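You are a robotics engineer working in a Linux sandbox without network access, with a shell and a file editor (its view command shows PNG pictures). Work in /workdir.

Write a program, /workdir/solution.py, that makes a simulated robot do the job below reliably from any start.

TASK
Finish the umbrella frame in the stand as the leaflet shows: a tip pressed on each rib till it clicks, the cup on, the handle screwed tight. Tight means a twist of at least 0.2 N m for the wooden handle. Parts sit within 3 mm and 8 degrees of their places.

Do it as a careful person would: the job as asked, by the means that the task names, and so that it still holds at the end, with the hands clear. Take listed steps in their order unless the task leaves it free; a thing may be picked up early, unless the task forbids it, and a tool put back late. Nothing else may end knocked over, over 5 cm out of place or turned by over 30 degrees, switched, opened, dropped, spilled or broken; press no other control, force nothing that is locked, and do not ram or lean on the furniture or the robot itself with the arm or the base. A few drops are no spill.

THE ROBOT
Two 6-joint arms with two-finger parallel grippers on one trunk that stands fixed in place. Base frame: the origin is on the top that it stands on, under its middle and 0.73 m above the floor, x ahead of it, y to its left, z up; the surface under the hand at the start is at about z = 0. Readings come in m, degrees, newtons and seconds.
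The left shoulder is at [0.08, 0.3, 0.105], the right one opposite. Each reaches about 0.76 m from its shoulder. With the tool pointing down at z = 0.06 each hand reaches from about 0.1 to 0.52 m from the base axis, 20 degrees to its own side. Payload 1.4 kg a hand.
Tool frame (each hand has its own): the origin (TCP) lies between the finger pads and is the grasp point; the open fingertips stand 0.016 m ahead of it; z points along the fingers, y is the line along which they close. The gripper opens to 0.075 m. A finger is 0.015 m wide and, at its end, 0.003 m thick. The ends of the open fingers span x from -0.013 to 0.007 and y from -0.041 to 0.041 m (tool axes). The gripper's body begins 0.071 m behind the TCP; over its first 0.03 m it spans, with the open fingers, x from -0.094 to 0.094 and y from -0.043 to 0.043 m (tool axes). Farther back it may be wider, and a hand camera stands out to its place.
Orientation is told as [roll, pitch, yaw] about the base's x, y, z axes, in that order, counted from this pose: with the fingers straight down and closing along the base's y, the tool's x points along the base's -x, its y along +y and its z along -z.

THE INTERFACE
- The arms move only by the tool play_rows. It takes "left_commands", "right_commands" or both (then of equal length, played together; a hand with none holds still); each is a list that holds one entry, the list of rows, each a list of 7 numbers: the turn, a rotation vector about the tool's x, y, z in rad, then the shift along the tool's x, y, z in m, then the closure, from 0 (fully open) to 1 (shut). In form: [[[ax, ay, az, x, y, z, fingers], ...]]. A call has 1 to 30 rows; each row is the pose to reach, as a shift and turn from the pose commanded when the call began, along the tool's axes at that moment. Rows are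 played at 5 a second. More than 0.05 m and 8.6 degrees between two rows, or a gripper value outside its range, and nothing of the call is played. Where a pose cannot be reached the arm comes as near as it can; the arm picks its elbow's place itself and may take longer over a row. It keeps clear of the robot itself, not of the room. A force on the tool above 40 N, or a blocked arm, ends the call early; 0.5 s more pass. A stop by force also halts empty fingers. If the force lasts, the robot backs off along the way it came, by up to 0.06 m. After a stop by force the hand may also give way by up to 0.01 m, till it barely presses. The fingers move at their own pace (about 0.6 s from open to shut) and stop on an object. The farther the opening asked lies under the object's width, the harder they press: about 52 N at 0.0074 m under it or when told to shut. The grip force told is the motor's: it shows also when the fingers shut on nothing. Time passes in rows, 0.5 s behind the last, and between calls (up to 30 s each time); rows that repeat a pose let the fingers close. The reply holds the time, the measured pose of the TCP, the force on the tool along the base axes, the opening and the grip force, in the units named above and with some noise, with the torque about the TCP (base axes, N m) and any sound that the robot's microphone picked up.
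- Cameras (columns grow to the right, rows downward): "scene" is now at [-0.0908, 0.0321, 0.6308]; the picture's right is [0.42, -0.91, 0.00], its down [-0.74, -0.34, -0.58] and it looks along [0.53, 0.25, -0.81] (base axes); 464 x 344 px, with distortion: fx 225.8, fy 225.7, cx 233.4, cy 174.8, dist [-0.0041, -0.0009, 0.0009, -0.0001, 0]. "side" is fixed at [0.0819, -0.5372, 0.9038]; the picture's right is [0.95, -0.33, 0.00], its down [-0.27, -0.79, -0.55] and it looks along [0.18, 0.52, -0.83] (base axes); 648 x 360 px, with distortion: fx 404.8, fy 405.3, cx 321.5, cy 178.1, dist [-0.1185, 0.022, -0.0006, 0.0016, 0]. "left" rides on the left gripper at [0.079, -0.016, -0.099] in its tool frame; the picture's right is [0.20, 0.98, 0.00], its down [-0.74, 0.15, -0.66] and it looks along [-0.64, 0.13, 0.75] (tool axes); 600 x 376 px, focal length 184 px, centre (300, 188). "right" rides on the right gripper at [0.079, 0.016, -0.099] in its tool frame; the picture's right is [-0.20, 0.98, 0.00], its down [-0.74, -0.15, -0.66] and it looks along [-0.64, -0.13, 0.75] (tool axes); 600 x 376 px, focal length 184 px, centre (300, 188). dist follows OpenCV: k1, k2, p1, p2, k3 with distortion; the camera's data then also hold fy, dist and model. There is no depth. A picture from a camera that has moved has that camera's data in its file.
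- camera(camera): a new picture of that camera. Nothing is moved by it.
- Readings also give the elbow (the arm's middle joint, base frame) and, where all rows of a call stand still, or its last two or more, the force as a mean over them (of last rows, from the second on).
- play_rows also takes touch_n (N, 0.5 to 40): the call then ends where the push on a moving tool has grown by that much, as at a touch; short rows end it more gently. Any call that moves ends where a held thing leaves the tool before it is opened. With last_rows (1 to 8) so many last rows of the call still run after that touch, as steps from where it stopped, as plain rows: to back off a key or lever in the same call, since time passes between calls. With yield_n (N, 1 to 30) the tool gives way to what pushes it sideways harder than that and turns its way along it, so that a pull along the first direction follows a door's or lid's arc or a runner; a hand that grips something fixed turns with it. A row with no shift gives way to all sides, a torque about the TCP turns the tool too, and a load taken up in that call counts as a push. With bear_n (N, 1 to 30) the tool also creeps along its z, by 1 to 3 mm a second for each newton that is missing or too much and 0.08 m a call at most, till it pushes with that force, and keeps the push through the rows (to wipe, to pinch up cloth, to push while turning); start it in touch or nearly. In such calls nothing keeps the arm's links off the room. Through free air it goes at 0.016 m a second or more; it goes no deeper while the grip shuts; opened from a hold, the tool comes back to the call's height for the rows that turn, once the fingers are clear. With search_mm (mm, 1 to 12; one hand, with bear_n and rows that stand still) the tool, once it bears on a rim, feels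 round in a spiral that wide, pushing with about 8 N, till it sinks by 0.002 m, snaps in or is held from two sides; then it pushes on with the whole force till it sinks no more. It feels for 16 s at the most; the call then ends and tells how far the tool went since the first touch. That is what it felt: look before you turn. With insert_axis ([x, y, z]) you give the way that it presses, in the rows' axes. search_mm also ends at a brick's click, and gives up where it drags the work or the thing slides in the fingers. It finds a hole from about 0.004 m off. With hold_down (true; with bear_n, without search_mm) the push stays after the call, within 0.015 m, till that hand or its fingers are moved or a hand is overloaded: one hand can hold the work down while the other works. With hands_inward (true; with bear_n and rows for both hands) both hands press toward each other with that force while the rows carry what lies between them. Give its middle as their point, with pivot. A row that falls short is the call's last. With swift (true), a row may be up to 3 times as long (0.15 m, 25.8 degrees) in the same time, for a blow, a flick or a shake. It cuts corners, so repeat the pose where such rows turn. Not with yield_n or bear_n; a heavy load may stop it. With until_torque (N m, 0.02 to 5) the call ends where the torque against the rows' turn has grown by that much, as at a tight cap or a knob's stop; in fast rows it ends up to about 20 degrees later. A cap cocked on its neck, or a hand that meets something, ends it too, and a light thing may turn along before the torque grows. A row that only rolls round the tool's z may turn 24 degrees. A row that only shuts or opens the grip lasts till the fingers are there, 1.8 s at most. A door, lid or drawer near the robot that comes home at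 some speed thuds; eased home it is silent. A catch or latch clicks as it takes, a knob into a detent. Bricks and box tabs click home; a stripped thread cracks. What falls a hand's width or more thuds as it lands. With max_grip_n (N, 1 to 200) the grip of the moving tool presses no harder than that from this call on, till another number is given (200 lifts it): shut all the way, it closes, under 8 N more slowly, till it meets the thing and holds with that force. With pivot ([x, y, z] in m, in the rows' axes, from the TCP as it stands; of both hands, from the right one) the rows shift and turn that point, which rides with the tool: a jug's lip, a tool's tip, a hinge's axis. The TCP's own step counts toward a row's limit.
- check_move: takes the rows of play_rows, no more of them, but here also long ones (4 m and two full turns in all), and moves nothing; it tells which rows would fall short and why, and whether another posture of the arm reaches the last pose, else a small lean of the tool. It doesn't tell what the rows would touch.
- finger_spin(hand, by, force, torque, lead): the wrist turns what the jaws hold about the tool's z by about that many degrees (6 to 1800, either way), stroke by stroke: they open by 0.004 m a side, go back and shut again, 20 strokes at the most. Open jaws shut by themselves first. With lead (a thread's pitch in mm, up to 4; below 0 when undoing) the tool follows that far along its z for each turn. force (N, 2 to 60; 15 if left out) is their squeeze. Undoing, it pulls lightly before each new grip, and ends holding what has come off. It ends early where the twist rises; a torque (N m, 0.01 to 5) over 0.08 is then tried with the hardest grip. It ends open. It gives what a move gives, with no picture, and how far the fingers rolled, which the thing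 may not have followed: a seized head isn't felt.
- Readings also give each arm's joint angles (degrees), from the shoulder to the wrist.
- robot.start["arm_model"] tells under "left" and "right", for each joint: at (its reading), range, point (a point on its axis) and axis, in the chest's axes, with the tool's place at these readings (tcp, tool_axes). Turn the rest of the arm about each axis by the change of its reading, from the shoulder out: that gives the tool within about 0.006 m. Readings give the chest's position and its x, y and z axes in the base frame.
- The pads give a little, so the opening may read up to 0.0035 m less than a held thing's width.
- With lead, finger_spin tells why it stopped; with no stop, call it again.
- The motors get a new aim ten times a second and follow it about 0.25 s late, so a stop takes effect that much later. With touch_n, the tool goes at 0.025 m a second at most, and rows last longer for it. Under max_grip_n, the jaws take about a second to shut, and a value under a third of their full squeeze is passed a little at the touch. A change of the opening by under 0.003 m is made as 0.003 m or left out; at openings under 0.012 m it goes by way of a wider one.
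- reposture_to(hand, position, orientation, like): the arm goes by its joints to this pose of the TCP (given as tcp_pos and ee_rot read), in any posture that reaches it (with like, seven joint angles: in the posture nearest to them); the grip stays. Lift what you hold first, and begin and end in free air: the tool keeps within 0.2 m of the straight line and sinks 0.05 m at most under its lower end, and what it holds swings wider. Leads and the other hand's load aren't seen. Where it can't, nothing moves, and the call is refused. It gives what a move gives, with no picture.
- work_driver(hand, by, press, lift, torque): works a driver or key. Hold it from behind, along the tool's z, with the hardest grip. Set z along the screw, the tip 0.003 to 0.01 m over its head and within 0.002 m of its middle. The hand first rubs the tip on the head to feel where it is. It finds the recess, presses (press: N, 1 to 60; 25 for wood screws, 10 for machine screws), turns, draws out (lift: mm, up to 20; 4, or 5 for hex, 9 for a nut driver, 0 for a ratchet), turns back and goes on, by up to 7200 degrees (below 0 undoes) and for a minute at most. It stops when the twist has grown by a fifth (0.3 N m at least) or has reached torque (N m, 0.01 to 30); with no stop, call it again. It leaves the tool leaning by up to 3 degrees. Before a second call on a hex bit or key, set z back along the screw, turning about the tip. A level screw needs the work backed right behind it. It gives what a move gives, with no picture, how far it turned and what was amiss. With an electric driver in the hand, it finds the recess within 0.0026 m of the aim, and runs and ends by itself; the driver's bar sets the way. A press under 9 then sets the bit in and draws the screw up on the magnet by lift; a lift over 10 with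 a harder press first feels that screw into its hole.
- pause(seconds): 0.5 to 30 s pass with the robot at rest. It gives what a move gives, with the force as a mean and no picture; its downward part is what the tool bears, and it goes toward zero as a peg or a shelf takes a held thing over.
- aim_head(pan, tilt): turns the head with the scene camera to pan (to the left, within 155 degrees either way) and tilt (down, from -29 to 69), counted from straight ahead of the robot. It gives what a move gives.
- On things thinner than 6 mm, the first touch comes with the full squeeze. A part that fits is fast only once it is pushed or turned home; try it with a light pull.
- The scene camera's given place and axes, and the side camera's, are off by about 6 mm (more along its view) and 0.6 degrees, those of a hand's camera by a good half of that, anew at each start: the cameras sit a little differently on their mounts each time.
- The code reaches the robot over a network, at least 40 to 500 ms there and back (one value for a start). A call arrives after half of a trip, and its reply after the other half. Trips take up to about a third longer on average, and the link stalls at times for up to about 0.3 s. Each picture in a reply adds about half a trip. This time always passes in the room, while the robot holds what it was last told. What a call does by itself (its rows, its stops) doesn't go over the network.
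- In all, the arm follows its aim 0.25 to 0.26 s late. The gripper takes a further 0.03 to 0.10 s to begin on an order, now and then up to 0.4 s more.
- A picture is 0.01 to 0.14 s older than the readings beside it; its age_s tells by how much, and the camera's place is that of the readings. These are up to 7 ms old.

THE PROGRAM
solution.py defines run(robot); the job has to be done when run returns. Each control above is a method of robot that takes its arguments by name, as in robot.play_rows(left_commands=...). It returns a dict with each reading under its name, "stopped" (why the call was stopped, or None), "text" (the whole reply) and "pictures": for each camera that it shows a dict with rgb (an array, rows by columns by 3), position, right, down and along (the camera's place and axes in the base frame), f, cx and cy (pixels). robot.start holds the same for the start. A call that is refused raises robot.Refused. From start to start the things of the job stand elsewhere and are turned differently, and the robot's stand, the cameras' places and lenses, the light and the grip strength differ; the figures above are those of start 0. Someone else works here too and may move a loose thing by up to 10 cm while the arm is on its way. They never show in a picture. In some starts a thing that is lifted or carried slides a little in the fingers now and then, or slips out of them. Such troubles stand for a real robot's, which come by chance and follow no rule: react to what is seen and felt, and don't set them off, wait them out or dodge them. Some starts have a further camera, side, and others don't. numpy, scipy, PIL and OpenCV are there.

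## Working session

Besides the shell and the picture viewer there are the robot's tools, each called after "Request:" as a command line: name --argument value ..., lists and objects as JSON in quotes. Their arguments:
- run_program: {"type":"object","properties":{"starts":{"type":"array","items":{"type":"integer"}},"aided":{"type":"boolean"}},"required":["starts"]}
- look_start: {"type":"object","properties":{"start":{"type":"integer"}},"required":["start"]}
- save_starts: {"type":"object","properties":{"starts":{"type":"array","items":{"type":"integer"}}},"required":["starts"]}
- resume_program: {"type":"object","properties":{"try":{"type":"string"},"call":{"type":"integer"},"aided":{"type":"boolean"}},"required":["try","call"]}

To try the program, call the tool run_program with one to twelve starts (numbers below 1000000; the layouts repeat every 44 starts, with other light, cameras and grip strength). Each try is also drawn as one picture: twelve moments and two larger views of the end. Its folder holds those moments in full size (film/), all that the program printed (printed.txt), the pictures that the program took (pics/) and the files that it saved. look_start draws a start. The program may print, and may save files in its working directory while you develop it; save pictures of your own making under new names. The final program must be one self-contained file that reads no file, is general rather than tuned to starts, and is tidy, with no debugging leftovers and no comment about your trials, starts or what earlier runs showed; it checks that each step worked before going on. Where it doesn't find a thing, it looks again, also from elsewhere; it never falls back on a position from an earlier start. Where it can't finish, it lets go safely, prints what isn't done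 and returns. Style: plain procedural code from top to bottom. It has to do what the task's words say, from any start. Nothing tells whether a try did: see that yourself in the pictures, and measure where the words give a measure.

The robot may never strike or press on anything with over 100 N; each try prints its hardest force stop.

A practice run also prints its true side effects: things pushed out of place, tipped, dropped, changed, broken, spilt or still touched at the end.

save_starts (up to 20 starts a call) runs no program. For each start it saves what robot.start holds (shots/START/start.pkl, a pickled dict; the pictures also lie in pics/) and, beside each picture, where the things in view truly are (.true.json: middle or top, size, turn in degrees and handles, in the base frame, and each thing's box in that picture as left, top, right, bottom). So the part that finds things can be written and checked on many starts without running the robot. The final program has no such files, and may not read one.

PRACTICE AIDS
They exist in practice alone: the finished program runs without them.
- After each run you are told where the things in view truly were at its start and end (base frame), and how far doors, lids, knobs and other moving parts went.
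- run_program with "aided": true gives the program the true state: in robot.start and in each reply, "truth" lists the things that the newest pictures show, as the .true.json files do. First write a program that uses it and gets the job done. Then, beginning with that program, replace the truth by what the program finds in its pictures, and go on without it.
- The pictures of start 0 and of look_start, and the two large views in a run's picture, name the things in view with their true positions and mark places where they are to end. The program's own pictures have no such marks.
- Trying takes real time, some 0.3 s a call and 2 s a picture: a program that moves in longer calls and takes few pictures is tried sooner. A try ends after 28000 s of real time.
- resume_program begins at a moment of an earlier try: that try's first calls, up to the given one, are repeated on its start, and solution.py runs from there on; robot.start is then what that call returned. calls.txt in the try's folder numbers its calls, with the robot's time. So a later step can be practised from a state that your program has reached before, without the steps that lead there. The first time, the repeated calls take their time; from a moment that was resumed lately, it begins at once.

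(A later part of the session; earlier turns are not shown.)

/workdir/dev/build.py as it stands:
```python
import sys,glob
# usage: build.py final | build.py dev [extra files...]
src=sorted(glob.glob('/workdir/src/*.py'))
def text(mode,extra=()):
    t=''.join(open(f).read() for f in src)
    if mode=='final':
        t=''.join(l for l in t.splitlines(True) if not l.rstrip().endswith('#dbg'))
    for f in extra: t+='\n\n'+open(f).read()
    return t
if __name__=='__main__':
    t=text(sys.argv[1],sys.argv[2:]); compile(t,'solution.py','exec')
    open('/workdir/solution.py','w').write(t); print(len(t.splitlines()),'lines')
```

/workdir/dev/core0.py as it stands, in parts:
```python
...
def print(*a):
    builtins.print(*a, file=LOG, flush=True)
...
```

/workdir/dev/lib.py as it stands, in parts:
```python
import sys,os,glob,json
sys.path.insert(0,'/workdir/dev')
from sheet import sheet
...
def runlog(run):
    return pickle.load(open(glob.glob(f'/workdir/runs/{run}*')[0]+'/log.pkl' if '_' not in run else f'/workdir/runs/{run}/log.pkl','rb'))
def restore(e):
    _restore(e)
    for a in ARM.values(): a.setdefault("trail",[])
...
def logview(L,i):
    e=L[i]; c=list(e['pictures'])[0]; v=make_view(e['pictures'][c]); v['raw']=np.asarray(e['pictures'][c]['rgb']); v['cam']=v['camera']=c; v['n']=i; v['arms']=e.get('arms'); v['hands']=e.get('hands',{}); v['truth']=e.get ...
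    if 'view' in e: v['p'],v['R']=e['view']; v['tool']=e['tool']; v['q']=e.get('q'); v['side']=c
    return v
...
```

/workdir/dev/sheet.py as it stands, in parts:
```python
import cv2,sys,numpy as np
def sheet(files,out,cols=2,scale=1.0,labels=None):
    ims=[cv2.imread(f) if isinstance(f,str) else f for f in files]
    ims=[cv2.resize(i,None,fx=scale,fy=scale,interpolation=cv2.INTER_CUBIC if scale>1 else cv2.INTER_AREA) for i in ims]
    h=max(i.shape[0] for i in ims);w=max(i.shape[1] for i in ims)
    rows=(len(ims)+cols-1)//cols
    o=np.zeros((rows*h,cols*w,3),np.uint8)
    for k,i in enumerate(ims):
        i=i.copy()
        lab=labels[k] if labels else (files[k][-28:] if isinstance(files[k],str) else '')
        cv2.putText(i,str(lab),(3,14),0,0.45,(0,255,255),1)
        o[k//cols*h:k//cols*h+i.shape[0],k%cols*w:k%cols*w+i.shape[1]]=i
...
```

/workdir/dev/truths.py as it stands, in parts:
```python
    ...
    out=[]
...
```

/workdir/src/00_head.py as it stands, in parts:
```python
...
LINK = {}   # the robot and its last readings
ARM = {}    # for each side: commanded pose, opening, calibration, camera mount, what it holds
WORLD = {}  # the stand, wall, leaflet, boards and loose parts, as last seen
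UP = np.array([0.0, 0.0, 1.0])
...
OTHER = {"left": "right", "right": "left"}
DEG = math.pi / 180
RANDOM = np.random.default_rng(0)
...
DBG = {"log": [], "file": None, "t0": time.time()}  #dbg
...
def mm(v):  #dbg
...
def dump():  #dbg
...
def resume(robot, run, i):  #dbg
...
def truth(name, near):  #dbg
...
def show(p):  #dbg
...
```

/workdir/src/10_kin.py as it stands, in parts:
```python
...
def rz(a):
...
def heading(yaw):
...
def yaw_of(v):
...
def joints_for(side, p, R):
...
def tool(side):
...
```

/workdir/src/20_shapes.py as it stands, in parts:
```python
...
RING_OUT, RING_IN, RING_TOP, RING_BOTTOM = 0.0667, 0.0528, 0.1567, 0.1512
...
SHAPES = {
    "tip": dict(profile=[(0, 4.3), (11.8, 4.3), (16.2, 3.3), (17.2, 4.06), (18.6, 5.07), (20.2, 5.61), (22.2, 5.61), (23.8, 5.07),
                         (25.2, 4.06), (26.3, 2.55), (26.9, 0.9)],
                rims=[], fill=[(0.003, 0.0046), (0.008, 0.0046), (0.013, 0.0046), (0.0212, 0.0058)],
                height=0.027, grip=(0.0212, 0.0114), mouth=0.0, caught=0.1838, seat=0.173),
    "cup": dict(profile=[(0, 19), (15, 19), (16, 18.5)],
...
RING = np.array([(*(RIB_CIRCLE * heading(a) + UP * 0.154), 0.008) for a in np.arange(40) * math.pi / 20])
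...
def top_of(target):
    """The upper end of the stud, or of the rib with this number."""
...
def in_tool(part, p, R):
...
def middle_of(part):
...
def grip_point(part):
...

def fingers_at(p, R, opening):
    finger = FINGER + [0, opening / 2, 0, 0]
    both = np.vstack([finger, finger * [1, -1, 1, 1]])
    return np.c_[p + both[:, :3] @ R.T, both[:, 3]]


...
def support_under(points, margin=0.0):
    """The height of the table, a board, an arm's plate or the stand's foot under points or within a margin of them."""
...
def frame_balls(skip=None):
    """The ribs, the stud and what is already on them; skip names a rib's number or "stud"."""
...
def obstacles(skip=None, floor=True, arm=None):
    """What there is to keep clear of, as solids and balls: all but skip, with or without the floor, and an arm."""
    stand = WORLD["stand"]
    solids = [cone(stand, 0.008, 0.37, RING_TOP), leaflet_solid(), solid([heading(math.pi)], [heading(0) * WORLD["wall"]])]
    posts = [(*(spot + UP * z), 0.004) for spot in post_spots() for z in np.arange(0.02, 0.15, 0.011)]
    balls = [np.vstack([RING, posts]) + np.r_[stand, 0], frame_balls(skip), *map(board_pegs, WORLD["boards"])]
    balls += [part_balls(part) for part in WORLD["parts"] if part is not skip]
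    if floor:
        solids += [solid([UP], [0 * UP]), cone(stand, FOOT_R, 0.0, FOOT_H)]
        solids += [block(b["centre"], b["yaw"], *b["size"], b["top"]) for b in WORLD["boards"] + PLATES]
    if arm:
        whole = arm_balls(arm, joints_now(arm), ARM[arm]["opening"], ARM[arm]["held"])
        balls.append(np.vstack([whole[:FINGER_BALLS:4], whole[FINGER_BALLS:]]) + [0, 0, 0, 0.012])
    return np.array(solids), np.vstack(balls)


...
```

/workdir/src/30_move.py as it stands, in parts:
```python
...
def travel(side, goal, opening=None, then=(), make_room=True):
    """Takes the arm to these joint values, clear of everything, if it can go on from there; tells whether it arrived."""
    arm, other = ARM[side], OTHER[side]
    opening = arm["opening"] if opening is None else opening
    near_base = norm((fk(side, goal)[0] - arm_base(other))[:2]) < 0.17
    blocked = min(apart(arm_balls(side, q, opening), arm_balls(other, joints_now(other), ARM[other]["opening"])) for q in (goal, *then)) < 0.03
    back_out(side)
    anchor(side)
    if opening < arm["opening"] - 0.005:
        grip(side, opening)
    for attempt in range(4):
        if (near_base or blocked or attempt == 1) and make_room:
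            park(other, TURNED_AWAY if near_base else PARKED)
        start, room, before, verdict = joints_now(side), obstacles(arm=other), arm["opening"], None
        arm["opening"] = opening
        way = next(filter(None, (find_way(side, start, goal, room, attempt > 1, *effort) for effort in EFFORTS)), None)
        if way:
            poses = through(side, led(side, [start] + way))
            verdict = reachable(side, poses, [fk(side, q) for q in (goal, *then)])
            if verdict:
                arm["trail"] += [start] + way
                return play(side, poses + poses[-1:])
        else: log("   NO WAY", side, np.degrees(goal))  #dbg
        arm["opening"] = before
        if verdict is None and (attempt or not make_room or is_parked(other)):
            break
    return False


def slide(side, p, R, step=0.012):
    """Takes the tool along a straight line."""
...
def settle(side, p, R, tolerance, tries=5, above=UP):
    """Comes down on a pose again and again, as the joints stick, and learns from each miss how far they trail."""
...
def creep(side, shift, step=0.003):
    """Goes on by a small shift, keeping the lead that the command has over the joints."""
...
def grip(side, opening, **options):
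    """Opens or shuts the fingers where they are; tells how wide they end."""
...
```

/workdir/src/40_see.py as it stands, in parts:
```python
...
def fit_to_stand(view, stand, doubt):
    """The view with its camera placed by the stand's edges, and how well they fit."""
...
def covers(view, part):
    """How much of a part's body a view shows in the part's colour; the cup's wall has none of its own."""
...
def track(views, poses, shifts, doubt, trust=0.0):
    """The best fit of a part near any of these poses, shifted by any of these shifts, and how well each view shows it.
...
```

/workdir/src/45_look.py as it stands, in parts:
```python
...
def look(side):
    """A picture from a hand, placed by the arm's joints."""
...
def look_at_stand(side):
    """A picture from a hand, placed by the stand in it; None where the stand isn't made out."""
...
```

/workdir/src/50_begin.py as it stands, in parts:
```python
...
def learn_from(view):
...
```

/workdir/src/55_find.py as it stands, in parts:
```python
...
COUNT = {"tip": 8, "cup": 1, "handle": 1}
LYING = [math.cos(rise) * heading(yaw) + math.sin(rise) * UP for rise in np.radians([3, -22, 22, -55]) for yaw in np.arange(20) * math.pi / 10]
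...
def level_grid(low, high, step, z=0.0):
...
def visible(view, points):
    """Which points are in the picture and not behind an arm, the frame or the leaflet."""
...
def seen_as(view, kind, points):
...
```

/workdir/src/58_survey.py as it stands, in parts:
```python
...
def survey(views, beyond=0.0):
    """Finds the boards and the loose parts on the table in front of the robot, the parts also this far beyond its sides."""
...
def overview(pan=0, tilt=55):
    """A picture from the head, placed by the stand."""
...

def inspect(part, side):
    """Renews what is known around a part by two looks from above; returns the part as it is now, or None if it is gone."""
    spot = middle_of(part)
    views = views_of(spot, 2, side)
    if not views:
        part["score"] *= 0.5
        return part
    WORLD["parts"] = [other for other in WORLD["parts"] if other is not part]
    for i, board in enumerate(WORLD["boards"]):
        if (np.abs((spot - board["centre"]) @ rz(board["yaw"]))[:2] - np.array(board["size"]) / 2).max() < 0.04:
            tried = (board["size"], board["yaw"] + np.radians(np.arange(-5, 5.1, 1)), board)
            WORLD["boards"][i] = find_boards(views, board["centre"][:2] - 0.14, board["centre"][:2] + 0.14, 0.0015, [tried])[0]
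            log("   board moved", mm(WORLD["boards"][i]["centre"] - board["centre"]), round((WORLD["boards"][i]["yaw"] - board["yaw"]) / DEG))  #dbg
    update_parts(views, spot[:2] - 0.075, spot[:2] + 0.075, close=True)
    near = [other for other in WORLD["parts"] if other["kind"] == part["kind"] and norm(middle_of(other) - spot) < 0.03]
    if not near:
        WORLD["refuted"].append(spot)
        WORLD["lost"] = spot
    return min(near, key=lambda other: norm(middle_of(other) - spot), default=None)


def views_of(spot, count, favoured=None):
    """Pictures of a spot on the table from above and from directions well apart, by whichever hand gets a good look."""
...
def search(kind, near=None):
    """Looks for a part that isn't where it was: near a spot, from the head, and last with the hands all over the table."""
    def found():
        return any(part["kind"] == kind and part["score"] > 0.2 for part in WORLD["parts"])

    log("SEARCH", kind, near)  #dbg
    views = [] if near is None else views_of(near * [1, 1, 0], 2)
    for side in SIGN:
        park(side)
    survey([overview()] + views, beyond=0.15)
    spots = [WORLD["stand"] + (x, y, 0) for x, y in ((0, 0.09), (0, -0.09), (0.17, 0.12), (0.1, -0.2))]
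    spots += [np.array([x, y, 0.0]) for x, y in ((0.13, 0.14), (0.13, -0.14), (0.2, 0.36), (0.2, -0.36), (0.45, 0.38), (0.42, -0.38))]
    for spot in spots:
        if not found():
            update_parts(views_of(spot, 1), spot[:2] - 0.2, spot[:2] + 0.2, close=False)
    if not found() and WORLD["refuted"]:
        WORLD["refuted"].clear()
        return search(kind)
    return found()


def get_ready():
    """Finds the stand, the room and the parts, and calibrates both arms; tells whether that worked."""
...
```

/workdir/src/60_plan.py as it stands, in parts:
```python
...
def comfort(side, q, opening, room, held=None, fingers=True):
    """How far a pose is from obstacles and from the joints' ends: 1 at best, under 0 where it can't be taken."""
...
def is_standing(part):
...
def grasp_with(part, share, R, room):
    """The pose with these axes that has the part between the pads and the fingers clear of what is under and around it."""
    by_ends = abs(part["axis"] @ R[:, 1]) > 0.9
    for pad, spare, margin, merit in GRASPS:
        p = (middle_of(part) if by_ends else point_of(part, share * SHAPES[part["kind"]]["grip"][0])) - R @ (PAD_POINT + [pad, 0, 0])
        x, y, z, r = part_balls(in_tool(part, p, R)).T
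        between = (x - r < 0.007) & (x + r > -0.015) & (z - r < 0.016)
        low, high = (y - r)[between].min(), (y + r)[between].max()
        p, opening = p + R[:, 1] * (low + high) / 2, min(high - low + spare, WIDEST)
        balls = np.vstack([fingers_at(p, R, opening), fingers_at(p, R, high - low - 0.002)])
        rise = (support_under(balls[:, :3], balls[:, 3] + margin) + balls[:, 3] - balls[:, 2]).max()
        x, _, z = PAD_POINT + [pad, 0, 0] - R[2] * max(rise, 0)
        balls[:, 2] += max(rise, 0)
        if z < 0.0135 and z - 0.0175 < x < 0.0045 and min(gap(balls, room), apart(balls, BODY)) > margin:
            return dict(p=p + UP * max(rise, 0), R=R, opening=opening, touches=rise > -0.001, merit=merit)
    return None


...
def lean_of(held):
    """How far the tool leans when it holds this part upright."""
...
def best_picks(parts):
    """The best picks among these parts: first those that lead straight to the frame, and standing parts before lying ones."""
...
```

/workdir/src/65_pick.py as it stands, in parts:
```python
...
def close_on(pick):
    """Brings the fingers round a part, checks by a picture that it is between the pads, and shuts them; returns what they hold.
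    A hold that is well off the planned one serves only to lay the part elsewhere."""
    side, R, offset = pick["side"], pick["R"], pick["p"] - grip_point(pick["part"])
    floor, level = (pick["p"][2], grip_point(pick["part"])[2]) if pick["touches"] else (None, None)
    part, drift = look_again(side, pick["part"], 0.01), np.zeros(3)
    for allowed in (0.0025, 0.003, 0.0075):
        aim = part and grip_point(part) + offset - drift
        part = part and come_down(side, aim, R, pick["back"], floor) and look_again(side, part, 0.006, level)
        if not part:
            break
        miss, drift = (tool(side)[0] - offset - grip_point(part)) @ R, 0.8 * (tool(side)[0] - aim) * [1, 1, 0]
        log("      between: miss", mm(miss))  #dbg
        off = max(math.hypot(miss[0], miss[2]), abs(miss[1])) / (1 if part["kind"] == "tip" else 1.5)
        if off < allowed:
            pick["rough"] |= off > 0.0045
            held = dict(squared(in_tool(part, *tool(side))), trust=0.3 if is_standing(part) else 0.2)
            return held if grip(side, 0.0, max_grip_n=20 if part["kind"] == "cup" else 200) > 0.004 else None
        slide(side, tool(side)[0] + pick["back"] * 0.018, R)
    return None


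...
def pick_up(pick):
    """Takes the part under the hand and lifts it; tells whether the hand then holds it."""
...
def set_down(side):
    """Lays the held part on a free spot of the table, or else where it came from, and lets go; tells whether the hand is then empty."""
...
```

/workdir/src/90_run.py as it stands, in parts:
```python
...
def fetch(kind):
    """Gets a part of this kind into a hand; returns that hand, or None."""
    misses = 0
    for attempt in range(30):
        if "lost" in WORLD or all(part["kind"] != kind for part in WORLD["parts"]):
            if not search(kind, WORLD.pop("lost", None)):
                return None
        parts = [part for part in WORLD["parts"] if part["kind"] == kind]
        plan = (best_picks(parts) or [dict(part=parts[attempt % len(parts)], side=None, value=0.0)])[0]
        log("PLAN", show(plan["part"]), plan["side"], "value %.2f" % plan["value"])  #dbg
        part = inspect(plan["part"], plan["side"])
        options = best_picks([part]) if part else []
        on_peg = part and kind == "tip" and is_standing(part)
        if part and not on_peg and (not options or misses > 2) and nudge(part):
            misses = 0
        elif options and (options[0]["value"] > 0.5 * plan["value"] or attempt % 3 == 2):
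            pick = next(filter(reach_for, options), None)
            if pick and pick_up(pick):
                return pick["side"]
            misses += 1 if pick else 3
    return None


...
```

```bash
cd /workdir; mkdir -p dev/bak/053; cp src/* dev/bak/053/; python3 - <<'EOF'
import sys
sys.path.insert(0,'/workdir/dev'); from ed import sub, redef
sub('20_shapes.py','''def fingers_at(p, R, opening):''','''def on_ring(part):
    return middle_of(part)[2] > RING_BOTTOM


def fingers_at(p, R, opening):''')
sub('20_shapes.py','balls = [np.vstack([RING, posts]) + np.r_[stand, 0], frame_balls(skip)','balls = [posts + np.r_[stand, 0], frame_balls(skip)')
sub('20_shapes.py','''    if floor:
''','''    if floor:
        balls.append(RING + np.r_[stand, 0])
''')
sub('20_shapes.py','with or without the floor, and an arm."""','with or without what parts lie on, and an arm."""')
sub('60_plan.py','''        rise = (support_under(balls[:, :3], balls[:, 3] + margin) + balls[:, 3] - balls[:, 2]).max()
''','''        under = RING_TOP + 0.002 if on_ring(part) else support_under(balls[:, :3], balls[:, 3] + margin)
        rise = (under + balls[:, 3] - balls[:, 2]).max()
''')
sub('60_plan.py','touches=rise > -0.001, merit','touches=rise > -0.001 and not on_ring(part), merit')
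sub('65_pick.py','''    floor, level = (pick["p"][2], grip_point(pick["part"])[2]) if pick["touches"] else (None, None)
''','''    floor = pick["p"][2] if pick["touches"] else None
    level = grip_point(pick["part"])[2] if pick["touches"] or on_ring(pick["part"]) else None
    for view in filter(None, [look_at_stand(side)]) if on_ring(pick["part"]) else ():
        learn_from(view)
''')
sub('58_survey.py','''def inspect(part, side):
    """Renews what is known around a part by two looks from above; returns the part as it is now, or None if it is gone."""
    spot = middle_of(part)
''','''def tip_on_ring(views):
    """The tip that these views show lying on the stand's ring, or None."""
    spots = RING[:, :3] + WORLD["stand"] + UP * 0.008
    seed = spots[np.argmax(sum(visible(view, spots + UP * 0.003) * seen_as(view, "tip", spots) for view in views))]
    poses = [dict(kind="tip", axis=axis, base=seed - axis * SHAPES["tip"]["height"] / 2) for axis in LYING[:20]]
    part, scores = track(views, poses, level_grid((-0.01, -0.01), (0.0101, 0.0101), 0.001).reshape(-1, 3), (0.005, 0.0005, 0.02, 0.3))
    log("   on ring", show(part), np.round(scores, 2), [round(covers(view, part), 2) for view in views])  #dbg
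    return dict(part, score=0.7) if min(covers(view, part) for view in views) > 0.6 else None


def inspect_ring():
    """Renews what is known of the stand's ring by two looks from above; returns the tip that has fallen onto it, or None."""
    views = [fit_to_stand(view, WORLD["stand"], (0.005, 0.02))[0] for view in views_of(WORLD["stand"] + UP * RING_TOP, 2)]
    tip = tip_on_ring(views) if views else None
    WORLD["parts"] = [part for part in WORLD["parts"] if not on_ring(part)] + [tip] * bool(tip)
    return tip


def inspect(part, side):
    """Renews what is known around a part by two looks from above; returns the part as it is now, or None if it is gone."""
    spot = middle_of(part)
''')
sub('58_survey.py','''    survey([overview()] + views, beyond=0.15)
''','''    survey([overview()] + views, beyond=0.15)
    if kind == "tip" and not found():
        inspect_ring()
''')
sub('58_survey.py','near a spot, from the head, and last','near a spot, from the head, on the ring, and last')
sub('90_run.py','''        part = inspect(plan["part"], plan["side"])
''','''        part = inspect_ring() if on_ring(plan["part"]) else inspect(plan["part"], plan["side"])
''')
sub('90_run.py','''        on_peg = part and kind == "tip" and is_standing(part)
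        if part and not on_peg and (not options''','''        pushable = part and not on_ring(part) and not (kind == "tip" and is_standing(part))
        if pushable and (not options''')
sub('30_move.py','''    arm, other = ARM[side], OTHER[side]
    opening = arm["opening"] if opening is None else opening
''','''    if any(q is None for q in (goal, *then)):
        return False
    arm, other = ARM[side], OTHER[side]
    opening = arm["opening"] if opening is None else opening
''')
EOF
python3 dev/build.py dev; cd dev; cat lib.py | head -40; cat > g2.py <<'EOF'
exec(open('/workdir/dev/lib.py').read())
def log(*a): print(*a)
L=runlog('050_start76')
for a,b in ((416,417),(427,428),(436,437)):
    restore(L[b+1]); LINK['reply']=next(x for x in L[b::-1] if 'left_tcp_pos' in x); DBG['truth']=L[b]['truth']; DBG['stand0']=np.array([0.387,-0.03,0])
    WORLD['tipped']={0,2,3,4,5,6,7}
    views=[logview(L,i) for i in (a,b)]
    tip=tip_on_ring(views)
    if tip and a==416:
        WORLD['parts']=[tip]; WORLD['installs']={}
        for pk in best_picks([tip]): print(pk['side'],round(pk['merit'],2),round(pk['value'],2),pk['skew'],mm(pk['opening']),mm(pk['p']),round(lean_of(in_tool(tip,pk['p'],pk['R']))/DEG),pk['touches'])
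EOF
OMP_NUM_THREADS=1 python3 g2.py
```

```text
2346 lines
import sys,os,glob,json
sys.path.insert(0,'/workdir/dev')
from sheet import sheet
from truths import things
for _f in sorted(glob.glob('/workdir/src/*.py')): exec(compile(open(_f).read(),_f,'exec'))
def log(*a): print(*a)
WORLD.update({"turn":0.0,"tipped":set(),"on stud":[],"parts":[],"boards":[]})
def runlog(run):
    return pickle.load(open(glob.glob(f'/workdir/runs/{run}*')[0]+'/log.pkl' if '_' not in run else f'/workdir/runs/{run}/log.pkl','rb'))
def restore(e):
    _restore(e)
    for a in ARM.values(): a.setdefault("trail",[])
def _restore(e):
    a,w=pickle.loads(e['state']); ARM.clear(); ARM.update(a); WORLD.clear(); WORLD.update({"turn":0.0}); WORLD.update(w)
def logview(L,i):
    e=L[i]; c=list(e['pictures'])[0]; v=make_view(e['pictures'][c]); v['raw']=np.asarray(e['pictures'][c]['rgb']); v['cam']=v['camera']=c; v['n']=i; v['arms']=e.get('arms'); v['hands']=e.get('hands',{}); v['truth']=e.get('truth')
    if 'view' in e: v['p'],v['R']=e['view']; v['tool']=e['tool']; v['q']=e.get('q'); v['side']=c
    return v
def logviews(L): return {i:logview(L,i) for i,e in enumerate(L) if e['tag'].startswith('picture')}
def crop(v,c,half,k,pts=(),gamma=1.0,img=None,col=(0,255,255)):
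    u=project(v,np.array(c)) if len(c)==3 else np.array(c,float)
    M=np.array([[k,0,-k*(u[0]-half)],[0,k,-k*(u[1]-half)]],float)
    img=v.get('raw',v['rgb']) if img is None else img
    im=cv2.warpAffine((255*np.clip(img[...,::-1]/255,0,1)**gamma).astype(np.uint8),M,(int(2*half*k),)*2,flags=cv2.INTER_CUBIC)
    if len(pts):
        for q in project(v,np.array(pts)[:,:3]): cv2.circle(im,tuple(((q-u+half)*k).round().astype(int)),1,col,-1)
    return cv2.rotate(im,cv2.ROTATE_180) if v.get('cam') in SIGN else im
def whole(v,k=1,pts=(),img=None):
    img=v.get('raw',v['rgb']) if img is None else img
    im=cv2.resize(np.clip(img[...,::-1],0,255).astype(np.uint8),None,fx=k,fy=k,interpolation=cv2.INTER_CUBIC)
    if len(pts):
        for u in project(v,np.array(pts)[:,:3]): cv2.circle(im,tuple(np.clip((u+0.5)*k-0.5,-1e4,1e4).round().astype(int)),1,(0,255,255),-1)
    return cv2.rotate(im,cv2.ROTATE_180) if v.get('cam') in SIGN else im
def data(run):
    D=pickle.load(open(f'/workdir/dev/data/{run}.pkl','rb')); ARM.clear(); ARM.update(D['ARM']); WORLD.clear(); WORLD.update(D['WORLD'])
    for v in D['cal']+D['close']+[D['scene']]: v.update(rgb=cv2.GaussianBlur(v['raw'].astype(np.float32),(0,0),0.6),size=v['raw'].shape[:2],hands={},camera=v['cam'])
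    WORLD['table']={}
    D['off']=WORLD['stand']-D['st']
    return D
RUNS=sorted((os.path.basename(f)[:-4] for f in glob.glob('/workdir/dev/data/*.pkl')),key=lambda r:int(r.split('start')[1]))
   on ring tip [446. -19. 162.] yaw -50 tilt 86 score 0.00 fit 0.00 err [  3.1 -10.5   1.3] 85 [0.27 0.2 ] [0.75, 0.53]
   on ring tip [449. -18. 163.] yaw 131 tilt 87 score 0.00 fit 0.00 err [ 6.2 -9.2  2.2] 85 [0.19 0.42] [0.38, 0.88]
   on ring tip [443.  -8. 162.] yaw -72 tilt 87 score 0.00 fit 0.00 err [0.4 0.7 1.1] 85 [0.45 0.42] [0.97, 0.99]
```

```bash
cd /workdir; sed -n 413,419p runs/050_start76/calls.txt; cat > dev/y8.py <<'EOF'
def run(robot):
  try:
    resume(robot, "050_start76", 415)
    WORLD["lost"] = top_of(1)
    log(WORLD["tipped"], fetch("tip"))
  except Exception:
    import traceback; log(traceback.format_exc())
  finally:
    dump()
EOF
python3 dev/build.py dev dev/y8.py
```

```text
413 635.4 s play_rows
414 636.8 s play_rows
415 638.5 s play_rows
416 638.6 s camera
417 639.0 s camera
418 641.4 s play_rows
419 642.3 s reposture_to
2357 lines
```

Request:
resume_program --try "050_start76" --call 415 --aided true

```text
start 76: the program ran to its end; ended at 720 s after 46 calls; force stops 0; side effects: tip7 is still touched; picture: runs/054_start76/film.png
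truly, at the start (base frame, m): silver tip cup middle [0.317, -0.243, 0.015], turned -12.0 degrees; red rib tip middle [0.178, -0.066, 0.005], turned 115.0 degrees; red rib tip middle [0.224, -0.073, 0.005], turned 130.0 degrees; red rib tip middle [0.362, 0.2, 0.026], turned -90.0 degrees; red rib tip middle [0.362, 0.14, 0.026], turned -90.0 degrees; red rib tip middle [0.412, 0.2, 0.026], turned -90.0 degrees; red rib tip middle [0.412, 0.14, 0.026], turned -90.0 degrees; red rib tip middle [0.241, -0.018, 0.005], turned 103.0 degrees; red rib tip middle [0.063, 0.043, 0.005], turned 159.0 degrees; wooden handle middle [0.265, 0.008, 0.015], turned -10.0 degrees; handle board middle [0.39, -0.204, 0.012], turned -95.0 degrees; tip board middle [0.387, 0.17, 0.01], turned -90.0 degrees; tipping leaflet middle [0.628, -0.27, 0.133], turned -91.0 degrees; frame stand middle [0.387, -0.03, 0.105], turned -90.0 degrees
truly, at the end (base frame, m): silver tip cup middle [0.317, -0.243, 0.015], turned -12.0 degrees; red rib tip middle [0.429, -0.072, 0.186], turned -161.0 degrees; red rib tip middle [0.387, 0.03, 0.186], turned 97.0 degrees; red rib tip middle [0.345, 0.012, 0.186], turned -138.0 degrees; red rib tip middle [0.387, -0.09, 0.186], turned -84.0 degrees; red rib tip middle [0.345, -0.072, 0.186], turned -48.0 degrees; red rib tip middle [0.327, -0.03, 0.186], turned -48.0 degrees; red rib tip middle [0.447, -0.03, 0.186], turned 101.0 degrees; red rib tip middle [0.06, 0.047, 0.046], turned 109.0 degrees; wooden handle middle [0.265, 0.008, 0.015], turned -10.0 degrees; frame stand middle [0.387, -0.03, 0.105], turned -90.0 degrees; tip board middle [0.386, 0.17, 0.01], turned -90.0 degrees; handle board middle [0.39, -0.204, 0.012], turned -95.0 degrees
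```

```bash
cd /workdir/dev; W=150 ./sm2 054 76 | head -20; P="PICK|===|LOST|SEARCH|SET DOWN" W=150 ./sm2 050 76 330 420; python3 - <<'EOF'
import pickle
L=pickle.load(open('/workdir/runs/054_start76/log.pkl','rb'))
print([(t['centre']) for t in L[0].get('truth',[]) if 'rib tip' in t['name']], L[0]['t'], L[0]['left_tcp_pos'])
EOF
```

```text
[0] SEARCH tip [0.4331 0.0125 0.185 ]
[13] PLAN tip [64. 48. 5.] yaw -18 s0.51 f0.00 err [-1.8 0.1 0.1] 85 left value 0.11
[19] PICK tip [62. 48. 5.] yaw -21 s0.68 f0.45 err [-3.7 0.2 0.2] 85 left m0.10 d0.09 skew 0 lean 72 open 19.6 back True
[23] again tip [63. 46. 6.] yaw -18 s0.68 f0.45 err [-2.6 -2.1 1.2] 85 [0.5] moved [ 1.3 -1.9 0.9]
[28] come down True [-3.1 -9.4 14.6] [2.6, 0.5, 6.5]
[29] again tip [62. 41. 5.] yaw -25 s0.68 f0.45 err [-2. -2. 0.2] 86 [0.48] moved [-1.8 -5.7 -0.9]
[29] between: miss [ 2.9 -9.5 -11.3]
[35] come down True [-0.8 0.5 5.2] [2.7, 3.1, 8.0]
[36] again tip [59. 43. 5.] yaw -24 s0.68 f0.45 err [-3.3 -1.1 0.2] 85 [0.5] moved [-2.3 2. 0. ]
[36] between: miss [-0.7 6.5 -3.2]
[42] come down True [-0.4 1.4 0.2] [2.0, 2.0, 5.6]
[43] again tip [59. 43. 5.] yaw -24 s0.68 f0.45 err [-3.4 -1.6 0.3] 85 [0.45] moved [-0. -0.4 0. ]
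[43] between: miss [ 0.4 1.3 -0.5]
[337] PICK tip [243. -20. 5.] yaw -76 s0.75 f0.37 err [-1.2 -2. 0.2] 85 left m0.60 d0.28 skew 0 lean 82 open 23.6 back True
[376] === MOUNTED tip 0
[383] PICK tip [62. 42. 5.] yaw -21 s0.62 f0.48 err [-4.9 -0.6 0.2] 85 left m0.06 d0.05 skew 13 lean 67 open 18.3 back True
[412] LOST left [430.3 26.1 223.6]
[[0.429, -0.072, 0.186], [0.387, 0.03, 0.186], [0.345, 0.012, 0.186], [0.387, -0.09, 0.186], [0.345, -0.072, 0.186], [0.327, -0.03, 0.186], [0.447, -0.03, 0.186], [0.062, 0.048, 0.005]] 635.7 [0.4316, 0.0239, 0.247]
```

```bash
cd /workdir; cat > dev/y9.py <<'EOF'
def lay_on_ring():
    standing = [p for p in WORLD["parts"] if p["kind"] == "tip" and is_standing(p)]
    lying = [p for p in WORLD["parts"] if p["kind"] == "tip" and not is_standing(p)]
    for plan in best_picks(lying):
        if plan["rough"] or not 45 * DEG < lean_of(in_tool(plan["part"], plan["p"], plan["R"])) < 100 * DEG: continue
        part = inspect(plan["part"], plan["side"])
        options = [o for o in best_picks([part]) if not o["rough"] and abs(o["skew"]) < 5] if part else []
        pick = next(filter(reach_for, options), None)
        if pick and pick_up(pick): break
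    else: return log("COULD NOT SET UP")
    side, held, found = pick["side"], ARM[pick["side"]]["held"], []
    for k, flip in itertools.product(range(8), (0, math.pi)):
        a = (k + 0.5) * math.pi / 4
        R = rz(a + math.pi / 2 + flip - yaw_of(pick["R"] @ held["axis"])) @ pick["R"]
        p = WORLD["stand"] + 0.0595 * heading(a) + UP * (RING_TOP + 0.0065) - R @ middle_of(held)
        merit = min(comfort(side, joints_for(side, p + UP * z, R), 0.03, obstacles(), fingers=False) for z in (0, 0.05))
        if merit > 0: found.append((min(merit, 0.3) + RANDOM.random() * 0.3 + 0.3 * (int(WORLD["stand"][1] * 1e5) % 8 == k), p, R))
    for merit, p, R in sorted(found, key=lambda f: -f[0]):
        if travel(side, joints_for(side, p + UP * 0.05, R), then=[joints_for(side, p, R)]):
            for view in filter(None, [look_at_stand(side)]): learn_from(view)
            slide(side, p + UP * 0.012, R); settle(side, p + UP * 0.004, R, 0.001); creep(side, p - tool(side)[0])
            ARM[side]["held"] = None
            grip(side, 0.022); slide(side, p + UP * 0.05, R); look(side)
            return log("LAID", truth("tip", p))
    log("NO PLACE", len(found)); set_down(side)


def assemble():
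    steps = ["tip"] * COUNT["tip"]
    get_ready(); lay_on_ring()
    all(map(mount, steps))
EOF
python3 dev/build.py dev dev/y9.py
```

```text
2379 lines
```

Request:
run_program --starts '[100,101,105,107,92,93]' --aided true

```text
start 100: the program ran to its end; ended at 1198 s after 652 calls; force stops 1, the hardest at 44 N; side effects: none; picture: runs/055_start100/film.png
truly, at the start (base frame, m): silver tip cup middle [0.189, 0.087, 0.008], turned 60.0 degrees; red rib tip middle [0.229, -0.024, 0.005], turned 103.0 degrees; red rib tip middle [0.326, -0.069, 0.005], turned 17.0 degrees; red rib tip middle [0.312, 0.25, 0.026], turned -90.0 degrees; red rib tip middle [0.312, 0.19, 0.026], turned -90.0 degrees; red rib tip middle [0.362, 0.25, 0.026], turned -90.0 degrees; red rib tip middle [0.362, 0.19, 0.026], turned -90.0 degrees; red rib tip middle [0.418, 0.112, 0.005], turned -26.0 degrees; red rib tip middle [0.434, 0.217, 0.017], turned 0.0 degrees; wooden handle middle [0.44, -0.059, 0.015], turned -99.0 degrees; tip board middle [0.337, 0.22, 0.01], turned -90.0 degrees; tipping leaflet middle [0.572, -0.24, 0.133], turned -90.0 degrees; handle board middle [0.308, -0.164, 0.012], turned -106.0 degrees; frame stand middle [0.337, 0.02, 0.105], turned -90.0 degrees
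truly, at the end (base frame, m): silver tip cup middle [0.189, 0.087, 0.008], turned 60.0 degrees; red rib tip middle [0.38, -0.023, 0.186], turned -50.0 degrees; red rib tip middle [0.337, -0.04, 0.186], turned 139.0 degrees; red rib tip middle [0.277, 0.02, 0.186], turned -138.0 degrees; red rib tip middle [0.38, 0.062, 0.186], turned -141.0 degrees; red rib tip middle [0.295, 0.062, 0.186], turned -78.0 degrees; red rib tip middle [0.337, 0.08, 0.186], turned -126.0 degrees; red rib tip middle [0.397, 0.019, 0.186], turned 62.0 degrees; red rib tip middle [0.295, -0.023, 0.186], turned -174.0 degrees; wooden handle middle [0.44, -0.059, 0.015], turned -99.0 degrees
Not done: the cup; the handle; screwing the handle tight.

start 101: the program ran to its end; ended at 804 s after 481 calls; force stops 0; side effects: none; picture: runs/055_start101/film.png
truly, at the start (base frame, m): silver tip cup middle [0.227, -0.035, 0.008], turned 73.0 degrees; red rib tip middle [0.26, -0.257, 0.005], turned -46.0 degrees; red rib tip middle [0.245, 0.05, 0.005], turned -80.0 degrees; red rib tip middle [0.362, 0.1, 0.026], turned -90.0 degrees; red rib tip middle [0.362, 0.04, 0.026], turned -90.0 degrees; red rib tip middle [0.412, 0.1, 0.026], turned -90.0 degrees; red rib tip middle [0.412, 0.04, 0.026], turned -90.0 degrees; red rib tip middle [0.515, -0.063, 0.005], turned -101.0 degrees; red rib tip middle [0.148, 0.105, 0.005], turned 164.0 degrees; wooden handle middle [0.278, -0.133, 0.015], turned 117.0 degrees; handle board middle [0.389, -0.321, 0.012], turned -73.0 degrees; frame stand middle [0.387, -0.13, 0.105], turned -90.0 degrees; tipping leaflet middle [0.614, -0.414, 0.133], turned -85.0 degrees; tip board middle [0.387, 0.07, 0.01], turned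 -90.0 degrees
truly, at the end (base frame, m): silver tip cup middle [0.227, -0.035, 0.008], turned 73.0 degrees; red rib tip middle [0.327, -0.13, 0.186], turned -155.0 degrees; red rib tip middle [0.345, -0.088, 0.186], turned -96.0 degrees; red rib tip middle [0.429, -0.172, 0.186], turned 162.0 degrees; red rib tip middle [0.387, -0.19, 0.186], turned -123.0 degrees; red rib tip middle [0.447, -0.13, 0.186], turned -66.0 degrees; red rib tip middle [0.429, -0.088, 0.186], turned -66.0 degrees; red rib tip middle [0.344, -0.172, 0.186], turned 141.0 degrees; red rib tip middle [0.387, -0.07, 0.186], turned 166.0 degrees; wooden handle middle [0.278, -0.133, 0.015], turned 117.0 degrees
Not done: the cup; the handle; screwing the handle tight.

start 105: the program ran to its end; ended at 866 s after 495 calls; force stops 0; side effects: none; picture: runs/055_start105/film.png
truly, at the start (base frame, m): silver tip cup middle [0.131, 0.107, 0.008], turned 29.0 degrees; red rib tip middle [0.46, 0.467, 0.005], turned 119.0 degrees; red rib tip middle [0.473, 0.218, 0.005], turned 83.0 degrees; red rib tip middle [0.312, 0.35, 0.026], turned -90.0 degrees; red rib tip middle [0.312, 0.29, 0.026], turned -90.0 degrees; red rib tip middle [0.389, 0.214, 0.005], turned 125.0 degrees; red rib tip middle [0.519, 0.277, 0.005], turned 74.0 degrees; wooden handle middle [0.158, -0.042, 0.015], turned 111.0 degrees; tip board middle [0.287, 0.32, 0.01], turned -90.0 degrees; tipping leaflet middle [0.518, -0.168, 0.133], turned -92.0 degrees; frame stand middle [0.287, 0.12, 0.105], turned -90.0 degrees; handle board middle [0.312, -0.04, 0.012], turned -89.0 degrees
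truly, at the end (base frame, m): silver tip cup middle [0.131, 0.107, 0.008], turned 29.0 degrees; red rib tip middle [0.245, 0.078, 0.186], turned 131.0 degrees; red rib tip middle [0.287, 0.06, 0.186], turned 58.0 degrees; red rib tip middle [0.329, 0.162, 0.186], turned -159.0 degrees; red rib tip middle [0.329, 0.078, 0.186], turned -156.0 degrees; red rib tip middle [0.287, 0.18, 0.186], turned -115.0 degrees; red rib tip middle [0.347, 0.12, 0.186], turned -127.0 degrees; red rib tip middle [0.227, 0.12, 0.186], turned 134.0 degrees; red rib tip middle [0.245, 0.162, 0.186], turned -155.0 degrees; wooden handle middle [0.158, -0.042, 0.015], turned 111.0 degrees; tip board middle [0.286, 0.32, 0.01], turned -90.0 degrees
Not done: the cup; the handle; screwing the handle tight.

start 107: the program ran to its end; ended at 899 s after 569 calls; force stops 0; side effects: none; picture: runs/055_start107/film.png
truly, at the start (base frame, m): silver tip cup middle [0.478, 0.03, 0.008], turned -21.0 degrees; red rib tip middle [0.208, 0.274, 0.005], turned -161.0 degrees; red rib tip middle [0.525, 0.266, 0.005], turned 153.0 degrees; red rib tip middle [0.362, 0.2, 0.026], turned -90.0 degrees; red rib tip middle [0.362, 0.14, 0.026], turned -90.0 degrees; red rib tip middle [0.206, 0.162, 0.005], turned 62.0 degrees; red rib tip middle [0.169, 0.196, 0.005], turned 149.0 degrees; wooden handle middle [0.156, -0.02, 0.015], turned 154.0 degrees; tipping leaflet middle [0.557, -0.301, 0.133], turned -83.0 degrees; handle board middle [0.338, -0.191, 0.012], turned -101.0 degrees; tip board middle [0.337, 0.17, 0.01], turned -90.0 degrees; frame stand middle [0.337, -0.03, 0.105], turned -90.0 degrees
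truly, at the end (base frame, m): silver tip cup middle [0.478, 0.03, 0.008], turned -21.0 degrees; red rib tip middle [0.295, 0.012, 0.186], turned 177.0 degrees; red rib tip middle [0.337, 0.03, 0.186], turned 133.0 degrees; red rib tip middle [0.397, -0.03, 0.186], turned -138.0 degrees; red rib tip middle [0.295, -0.072, 0.186], turned -44.0 degrees; red rib tip middle [0.38, -0.072, 0.186], turned -138.0 degrees; red rib tip middle [0.337, -0.09, 0.186], turned -137.0 degrees; red rib tip middle [0.277, -0.03, 0.186], turned 88.0 degrees; red rib tip middle [0.379, 0.013, 0.186], turned -60.0 degrees; wooden handle middle [0.156, -0.02, 0.015], turned 154.0 degrees
Not done: the cup; the handle; screwing the handle tight.

start 92: the program ran to its end; ended at 878 s after 559 calls; force stops 0; side effects: none; picture: runs/055_start92/film.png
truly, at the start (base frame, m): silver tip cup middle [0.248, -0.193, 0.008], turned -122.0 degrees; red rib tip middle [0.471, 0.076, 0.005], turned 14.0 degrees; red rib tip middle [0.342, 0.255, 0.005], turned -138.0 degrees; red rib tip middle [0.312, 0.2, 0.026], turned -90.0 degrees; red rib tip middle [0.312, 0.14, 0.026], turned -90.0 degrees; red rib tip middle [0.362, 0.2, 0.026], turned -90.0 degrees; red rib tip middle [0.362, 0.14, 0.026], turned -90.0 degrees; red rib tip middle [0.305, 0.172, 0.017], turned 33.0 degrees; red rib tip middle [0.136, 0.139, 0.005], turned 175.0 degrees; wooden handle middle [0.361, -0.188, 0.027], turned 164.0 degrees; handle board middle [0.339, -0.22, 0.012], turned -105.0 degrees; tipping leaflet middle [0.561, -0.31, 0.133], turned -84.0 degrees; tip board middle [0.337, 0.17, 0.01], turned -90.0 degrees; frame stand middle [0.337, -0.03, 0.105], turned -90.0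 degrees
truly, at the end (base frame, m): silver tip cup middle [0.248, -0.193, 0.008], turned -122.0 degrees; red rib tip middle [0.33, -0.092, 0.186], turned -133.0 degrees; red rib tip middle [0.289, -0.072, 0.186], turned -83.0 degrees; red rib tip middle [0.294, 0.013, 0.186], turned -172.0 degrees; red rib tip middle [0.379, 0.007, 0.186], turned -130.0 degrees; red rib tip middle [0.338, 0.027, 0.186], turned -121.0 degrees; red rib tip middle [0.394, -0.037, 0.186], turned -73.0 degrees; red rib tip middle [0.373, -0.078, 0.186], turned 173.0 degrees; red rib tip middle [0.274, -0.028, 0.186], turned 126.0 degrees; wooden handle middle [0.361, -0.188, 0.027], turned 164.0 degrees
Not done: the cup; the handle; screwing the handle tight.

start 93: the program ran to its end; ended at 926 s after 551 calls; force stops 0; side effects: none; picture: runs/055_start93/film.png
truly, at the start (base frame, m): silver tip cup middle [0.191, -0.079, 0.008], turned -13.0 degrees; red rib tip middle [0.37, 0.351, 0.005], turned -122.0 degrees; red rib tip middle [0.246, 0.066, 0.005], turned -2.0 degrees; red rib tip middle [0.312, 0.3, 0.026], turned -90.0 degrees; red rib tip middle [0.312, 0.24, 0.026], turned -90.0 degrees; red rib tip middle [0.362, 0.3, 0.026], turned -90.0 degrees; red rib tip middle [0.362, 0.24, 0.026], turned -90.0 degrees; wooden handle middle [0.281, -0.031, 0.015], turned 153.0 degrees; tip board middle [0.337, 0.27, 0.01], turned -90.0 degrees; tipping leaflet middle [0.559, -0.177, 0.133], turned -85.0 degrees; handle board middle [0.351, -0.133, 0.012], turned -91.0 degrees; frame stand middle [0.337, 0.07, 0.105], turned -90.0 degrees
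truly, at the end (base frame, m): silver tip cup middle [0.191, -0.079, 0.008], turned -13.0 degrees; red rib tip middle [0.295, 0.112, 0.186], turned 150.0 degrees; red rib tip middle [0.337, 0.13, 0.186], turned 143.0 degrees; red rib tip middle [0.397, 0.07, 0.186], turned -171.0 degrees; red rib tip middle [0.337, 0.01, 0.186], turned -138.0 degrees; red rib tip middle [0.379, 0.112, 0.186], turned -113.0 degrees; red rib tip middle [0.277, 0.07, 0.186], turned 136.0 degrees; red rib tip middle [0.295, 0.028, 0.186], turned 172.0 degrees; wooden handle middle [0.281, -0.031, 0.015], turned 153.0 degrees
Not done: the cup; the handle; screwing the handle tight.
```

```bash
cd /workdir/dev; for s in 100 101 105 107 92 93; do echo "== $s"; P="LAID|NO PLACE|COULD NOT|on ring|SEARCH|LOST|force|PICK tip \[[0-9. -]* 1[56][0-9]\.|Error|STAND|thud" W=170 ./sm2 055 $s | cut -c1-170 | head -24; done
```

```text
== 100
[81] LAID ([0.322, 0.078, 0.161], 107.0, 86)
[423] SEARCH tip [0.419 0.113 0.005]
[566] STOP stopped in row 3 (left hand): the force on the tool passed its limit at 44 N (the readings are from after the stop); the commanded pose is now the measured one
[587] SEARCH tip [0.3404 0.1204 0.0121]
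== 101
[65] NO PLACE 0
== 105
[68] NO PLACE 0
== 107
[54] PICK tip [207. 161. 5.] yaw -118 s0.74 f0.54 err [-2.7 -0.4 0. ] 85 left m1.03 d1.03 skew 0 lean 72 open 31.6 back True
[67] NO PLACE 0
[407] LOST left [266.4 137.8 141.6]
[407] SEARCH tip [0.2664 0.1378 0.1416]
[431] PICK tip [223. 155. 5.] yaw 173 s0.60 f0.39 err [-1.6 1.3 0.3] 85 right m0.69 d0.69 skew 0 lean 62 open 31.6 back True
[471] PICK tip [221. 153. 5.] yaw 173 s0.76 f0.43 err [-3.8 -0.8 0.2] 85 left m0.64 d0.64 skew 13 lean 62 open 33.4 back True
== 92
[68] NO PLACE 0
[445] STAND -4.0 [-3.2 -2.1 0. ]
[486] SEARCH tip [0.1683 0.0895 0.0056]
== 93
[70] NO PLACE 0
```

```bash
cd /workdir; python3 dev/build.py dev; cd dev; cat > g3.py <<'EOF'
exec(open('/workdir/dev/lib.py').read())
def log(*a): pass
L=runlog('050_start65'); e=L[640]; reply=next(x for x in L[640::-1] if 'left_tcp_pos' in x); del L
restore(e); LINK['reply']=reply
rng=np.random.default_rng(1); st0=WORLD['stand'].copy(); W0=pickle.dumps(WORLD); res=[]
for n in range(24):
    WORLD.update(pickle.loads(W0)); WORLD['installs']={}; WORLD['failed']=[]
    d=np.array([rng.choice([0.237,0.287,0.337,0.337,0.387,0.387]),rng.choice([-0.13,-0.08,-0.03,-0.03,0.02,0.07,0.12]),0])-st0
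    WORLD['stand']=st0+d; WORLD['wall']+=d[0]; WORLD['leaflet']=(WORLD['leaflet'][0]+d,WORLD['leaflet'][1])
    for b in WORLD['boards']: b['centre']=b['centre']+d
    k=n%8; a=(k+0.5)*math.pi/4; WORLD['tipped']=set(range(8))-{(k+rng.integers(2))%8}
    axis=LYING[0]@rz(-(a+math.pi/2*rng.choice([-1,1])+rng.normal()*0.15)); mid=WORLD['stand']+rng.uniform(0.056,0.063)*heading(a)+UP*0.1617
    part=dict(kind='tip',axis=axis,base=mid-axis*0.0135,score=0.7); WORLD['parts']=[part]
    pk=best_picks([part]); res.append(bool(pk))
    print(n,WORLD['stand'][:2].round(2),'a',round(a/DEG),'picks',len(pk),(pk[0]['side'],round(pk[0]['merit'],2),round(pk[0]['value'],2),pk[0]['skew'],round(lean_of(in_tool(part,pk[0]['p'],pk[0]['R']))/DEG),mm(pk[0]['opening'])) if pk else '',flush=True)
print(np.mean(res))
EOF
OMP_NUM_THREADS=1 python3 g3.py;  P="PICK|===|LOST|SEARCH|STOP|hover|bear" W=170 ./sm2 055 100 540 600
```

```text
2346 lines
0 [ 0.34 -0.03] a 22 picks 4 ('left', 0.32, 0.06, 13, -52, np.float64(22.5))
1 [ 0.29 -0.03] a 68 picks 0 
2 [ 0.34 -0.03] a 112 picks 3 ('right', 0.32, 0.06, 13, 122, np.float64(21.4))
3 [ 0.39 -0.03] a 158 picks 3 ('right', 0.12, np.float64(0.07), 13, -52, np.float64(19.0))
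4 [ 0.39 -0.13] a 202 picks 1 ('left', 0.44, np.float64(0.16), 0, -52, np.float64(19.6))
5 [0.24 0.07] a 247 picks 4 ('left', 0.23, 0.05, -27, -52, np.float64(26.7))
6 [0.39 0.12] a 292 picks 2 ('left', 0.12, 0.02, 0, -122, np.float64(15.2))
7 [ 0.39 -0.08] a 337 picks 0 
8 [0.34 0.02] a 22 picks 0 
9 [ 0.34 -0.13] a 68 picks 3 ('right', 0.14, 0.14, 13, 62, np.float64(17.9))
10 [0.34 0.02] a 112 picks 4 ('right', 0.32, np.float64(0.27), 13, -52, np.float64(22.5))
11 [0.34 0.07] a 158 picks 6 ('right', 0.32, np.float64(0.19), 13, -52, np.float64(22.5))
12 [ 0.24 -0.08] a 202 picks 3 ('left', 0.32, 0.06, -13, 122, np.float64(21.4))
13 [ 0.39 -0.08] a 247 picks 3 ('right', 0.44, 0.09, 0, 122, np.float64(19.6))
14 [0.29 0.07] a 292 picks 2 ('right', 0.44, 0.09, 0, 122, np.float64(19.6))
15 [ 0.34 -0.08] a 337 picks 2 ('right', 0.09, 0.02, -27, -72, np.float64(24.7))
16 [0.34 0.07] a 22 picks 1 ('left', 0.12, 0.02, -13, 122, np.float64(17.9))
17 [0.39 0.07] a 68 picks 2 ('left', 0.32, np.float64(0.22), 13, -52, np.float64(22.5))
18 [0.34 0.12] a 112 picks 1 ('left', 0.12, 0.02, -13, 122, np.float64(17.9))
19 [0.34 0.02] a 158 picks 4 ('left', 0.23, 0.05, 27, 122, np.float64(24.4))
20 [0.24 0.02] a 202 picks 4 ('right', 0.21, np.float64(0.1), -13, 102, np.float64(18.2))
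21 [0.39 0.07] a 247 picks 3 ('left', 0.32, np.float64(0.24), -13, -52, np.float64(22.5))
22 [ 0.24 -0.03] a 292 picks 2 ('right', 0.3, 0.06, 0, -72, np.float64(17.6))
23 [ 0.34 -0.03] a 337 picks 0 
0.8333333333333334
[543] bear 20 3 [ -3.4 -1.1 165.3] [2.9, 2.16, 16.84] 0.0097 | true [-5.4 1.4 -6.2] 4
[549] === MOUNTED tip 0
[566] STOP stopped in row 3 (left hand): the force on the tool passed its limit at 44 N (the readings are from after the stop); the commanded pose is now the measured one
[579] STOP None ['right hand out of reach, approached as far as the arm can: row 9 (row 9:  the other arm; short by 0.004 m)']
[587] SEARCH tip [0.3404 0.1204 0.0121]
```

```bash
cd /workdir/dev; W=200 ./sm2 055 100 549 590 | cut -c1-200; python3 - <<'EOF'
import pickle
L=pickle.load(open('/workdir/runs/055_start100/log.pkl','rb'))
for i in range(560,569):
    e=L[i]; print(i,e['tag'],e.get('left_tcp_pos'),e.get('left_ee_rot'),e.get('left_wrist_force'),e.get('left_grip_width'))
EOF
```

```text
[549] === MOUNTED tip 0
[549] PLAN tip [301. 91. 12.] yaw 90 tilt 145 s0.64 f0.00 err [-5.4 1.5 -0.1] 147 None value 0.00
[558] NUDGE tip [304. 90. 12.] yaw 101 tilt 148 s0.70 f0.42 err [-3.2 0.2 0.1] 147 left 1.48 [46. 38.6 0. ] [0. 0. 1.]
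[566] STOP stopped in row 3 (left hand): the force on the tool passed its limit at 44 N (the readings are from after the stop); the commanded pose is now the measured one []
[569] PLAN tip [340. 120. 12.] yaw 101 tilt 148 s0.70 f0.42 err [54.6 33.1 7.1] 85 None value 0.00
[579] STOP None ['right hand out of reach, approached as far as the arm can: row 9 (row 9:  the other arm; short by 0.004 m)']
[587] SEARCH tip [0.3404 0.1204 0.0121]
[587] NO WAY left [ 4.7607 30.7435 94.7479 73.1204 52.7225 57.546 ]
560 check None None None None
561 move [0.2683, 0.1013, 0.1405] [-53.2, -25.4, 34.5] [1.0, 0.4, 1.0] 0.0
562 move [0.2736, 0.0747, 0.0654] [-42.4, 2.1, 49.6] [0.7, 0.3, 1.4] 0.0
563 move [0.2744, 0.0762, 0.0475] [-42.5, 2.7, 50.4] [-0.3, 0.2, 2.5] 0.0
564 move [0.2739, 0.0751, 0.0356] [-42.6, 2.5, 50.0] [0.0, 0.7, 2.5] 0.0
565 move [0.2734, 0.0756, 0.0299] [-43.6, 2.9, 49.9] [-15.1, 21.0, 25.2] 0.0
566 move [0.2734, 0.076, 0.0322] [-44.4, 3.2, 49.7] [-7.5, 8.3, 11.3] 0.0
567 move [0.3141, 0.1107, 0.0237] [-42.7, 4.1, 48.4] [-4.7, -0.7, 1.8] 0.0
568 move [0.2956, 0.0942, 0.0242] [-42.9, -2.4, 55.7] [2.9, 8.7, 5.4] 0.0
```

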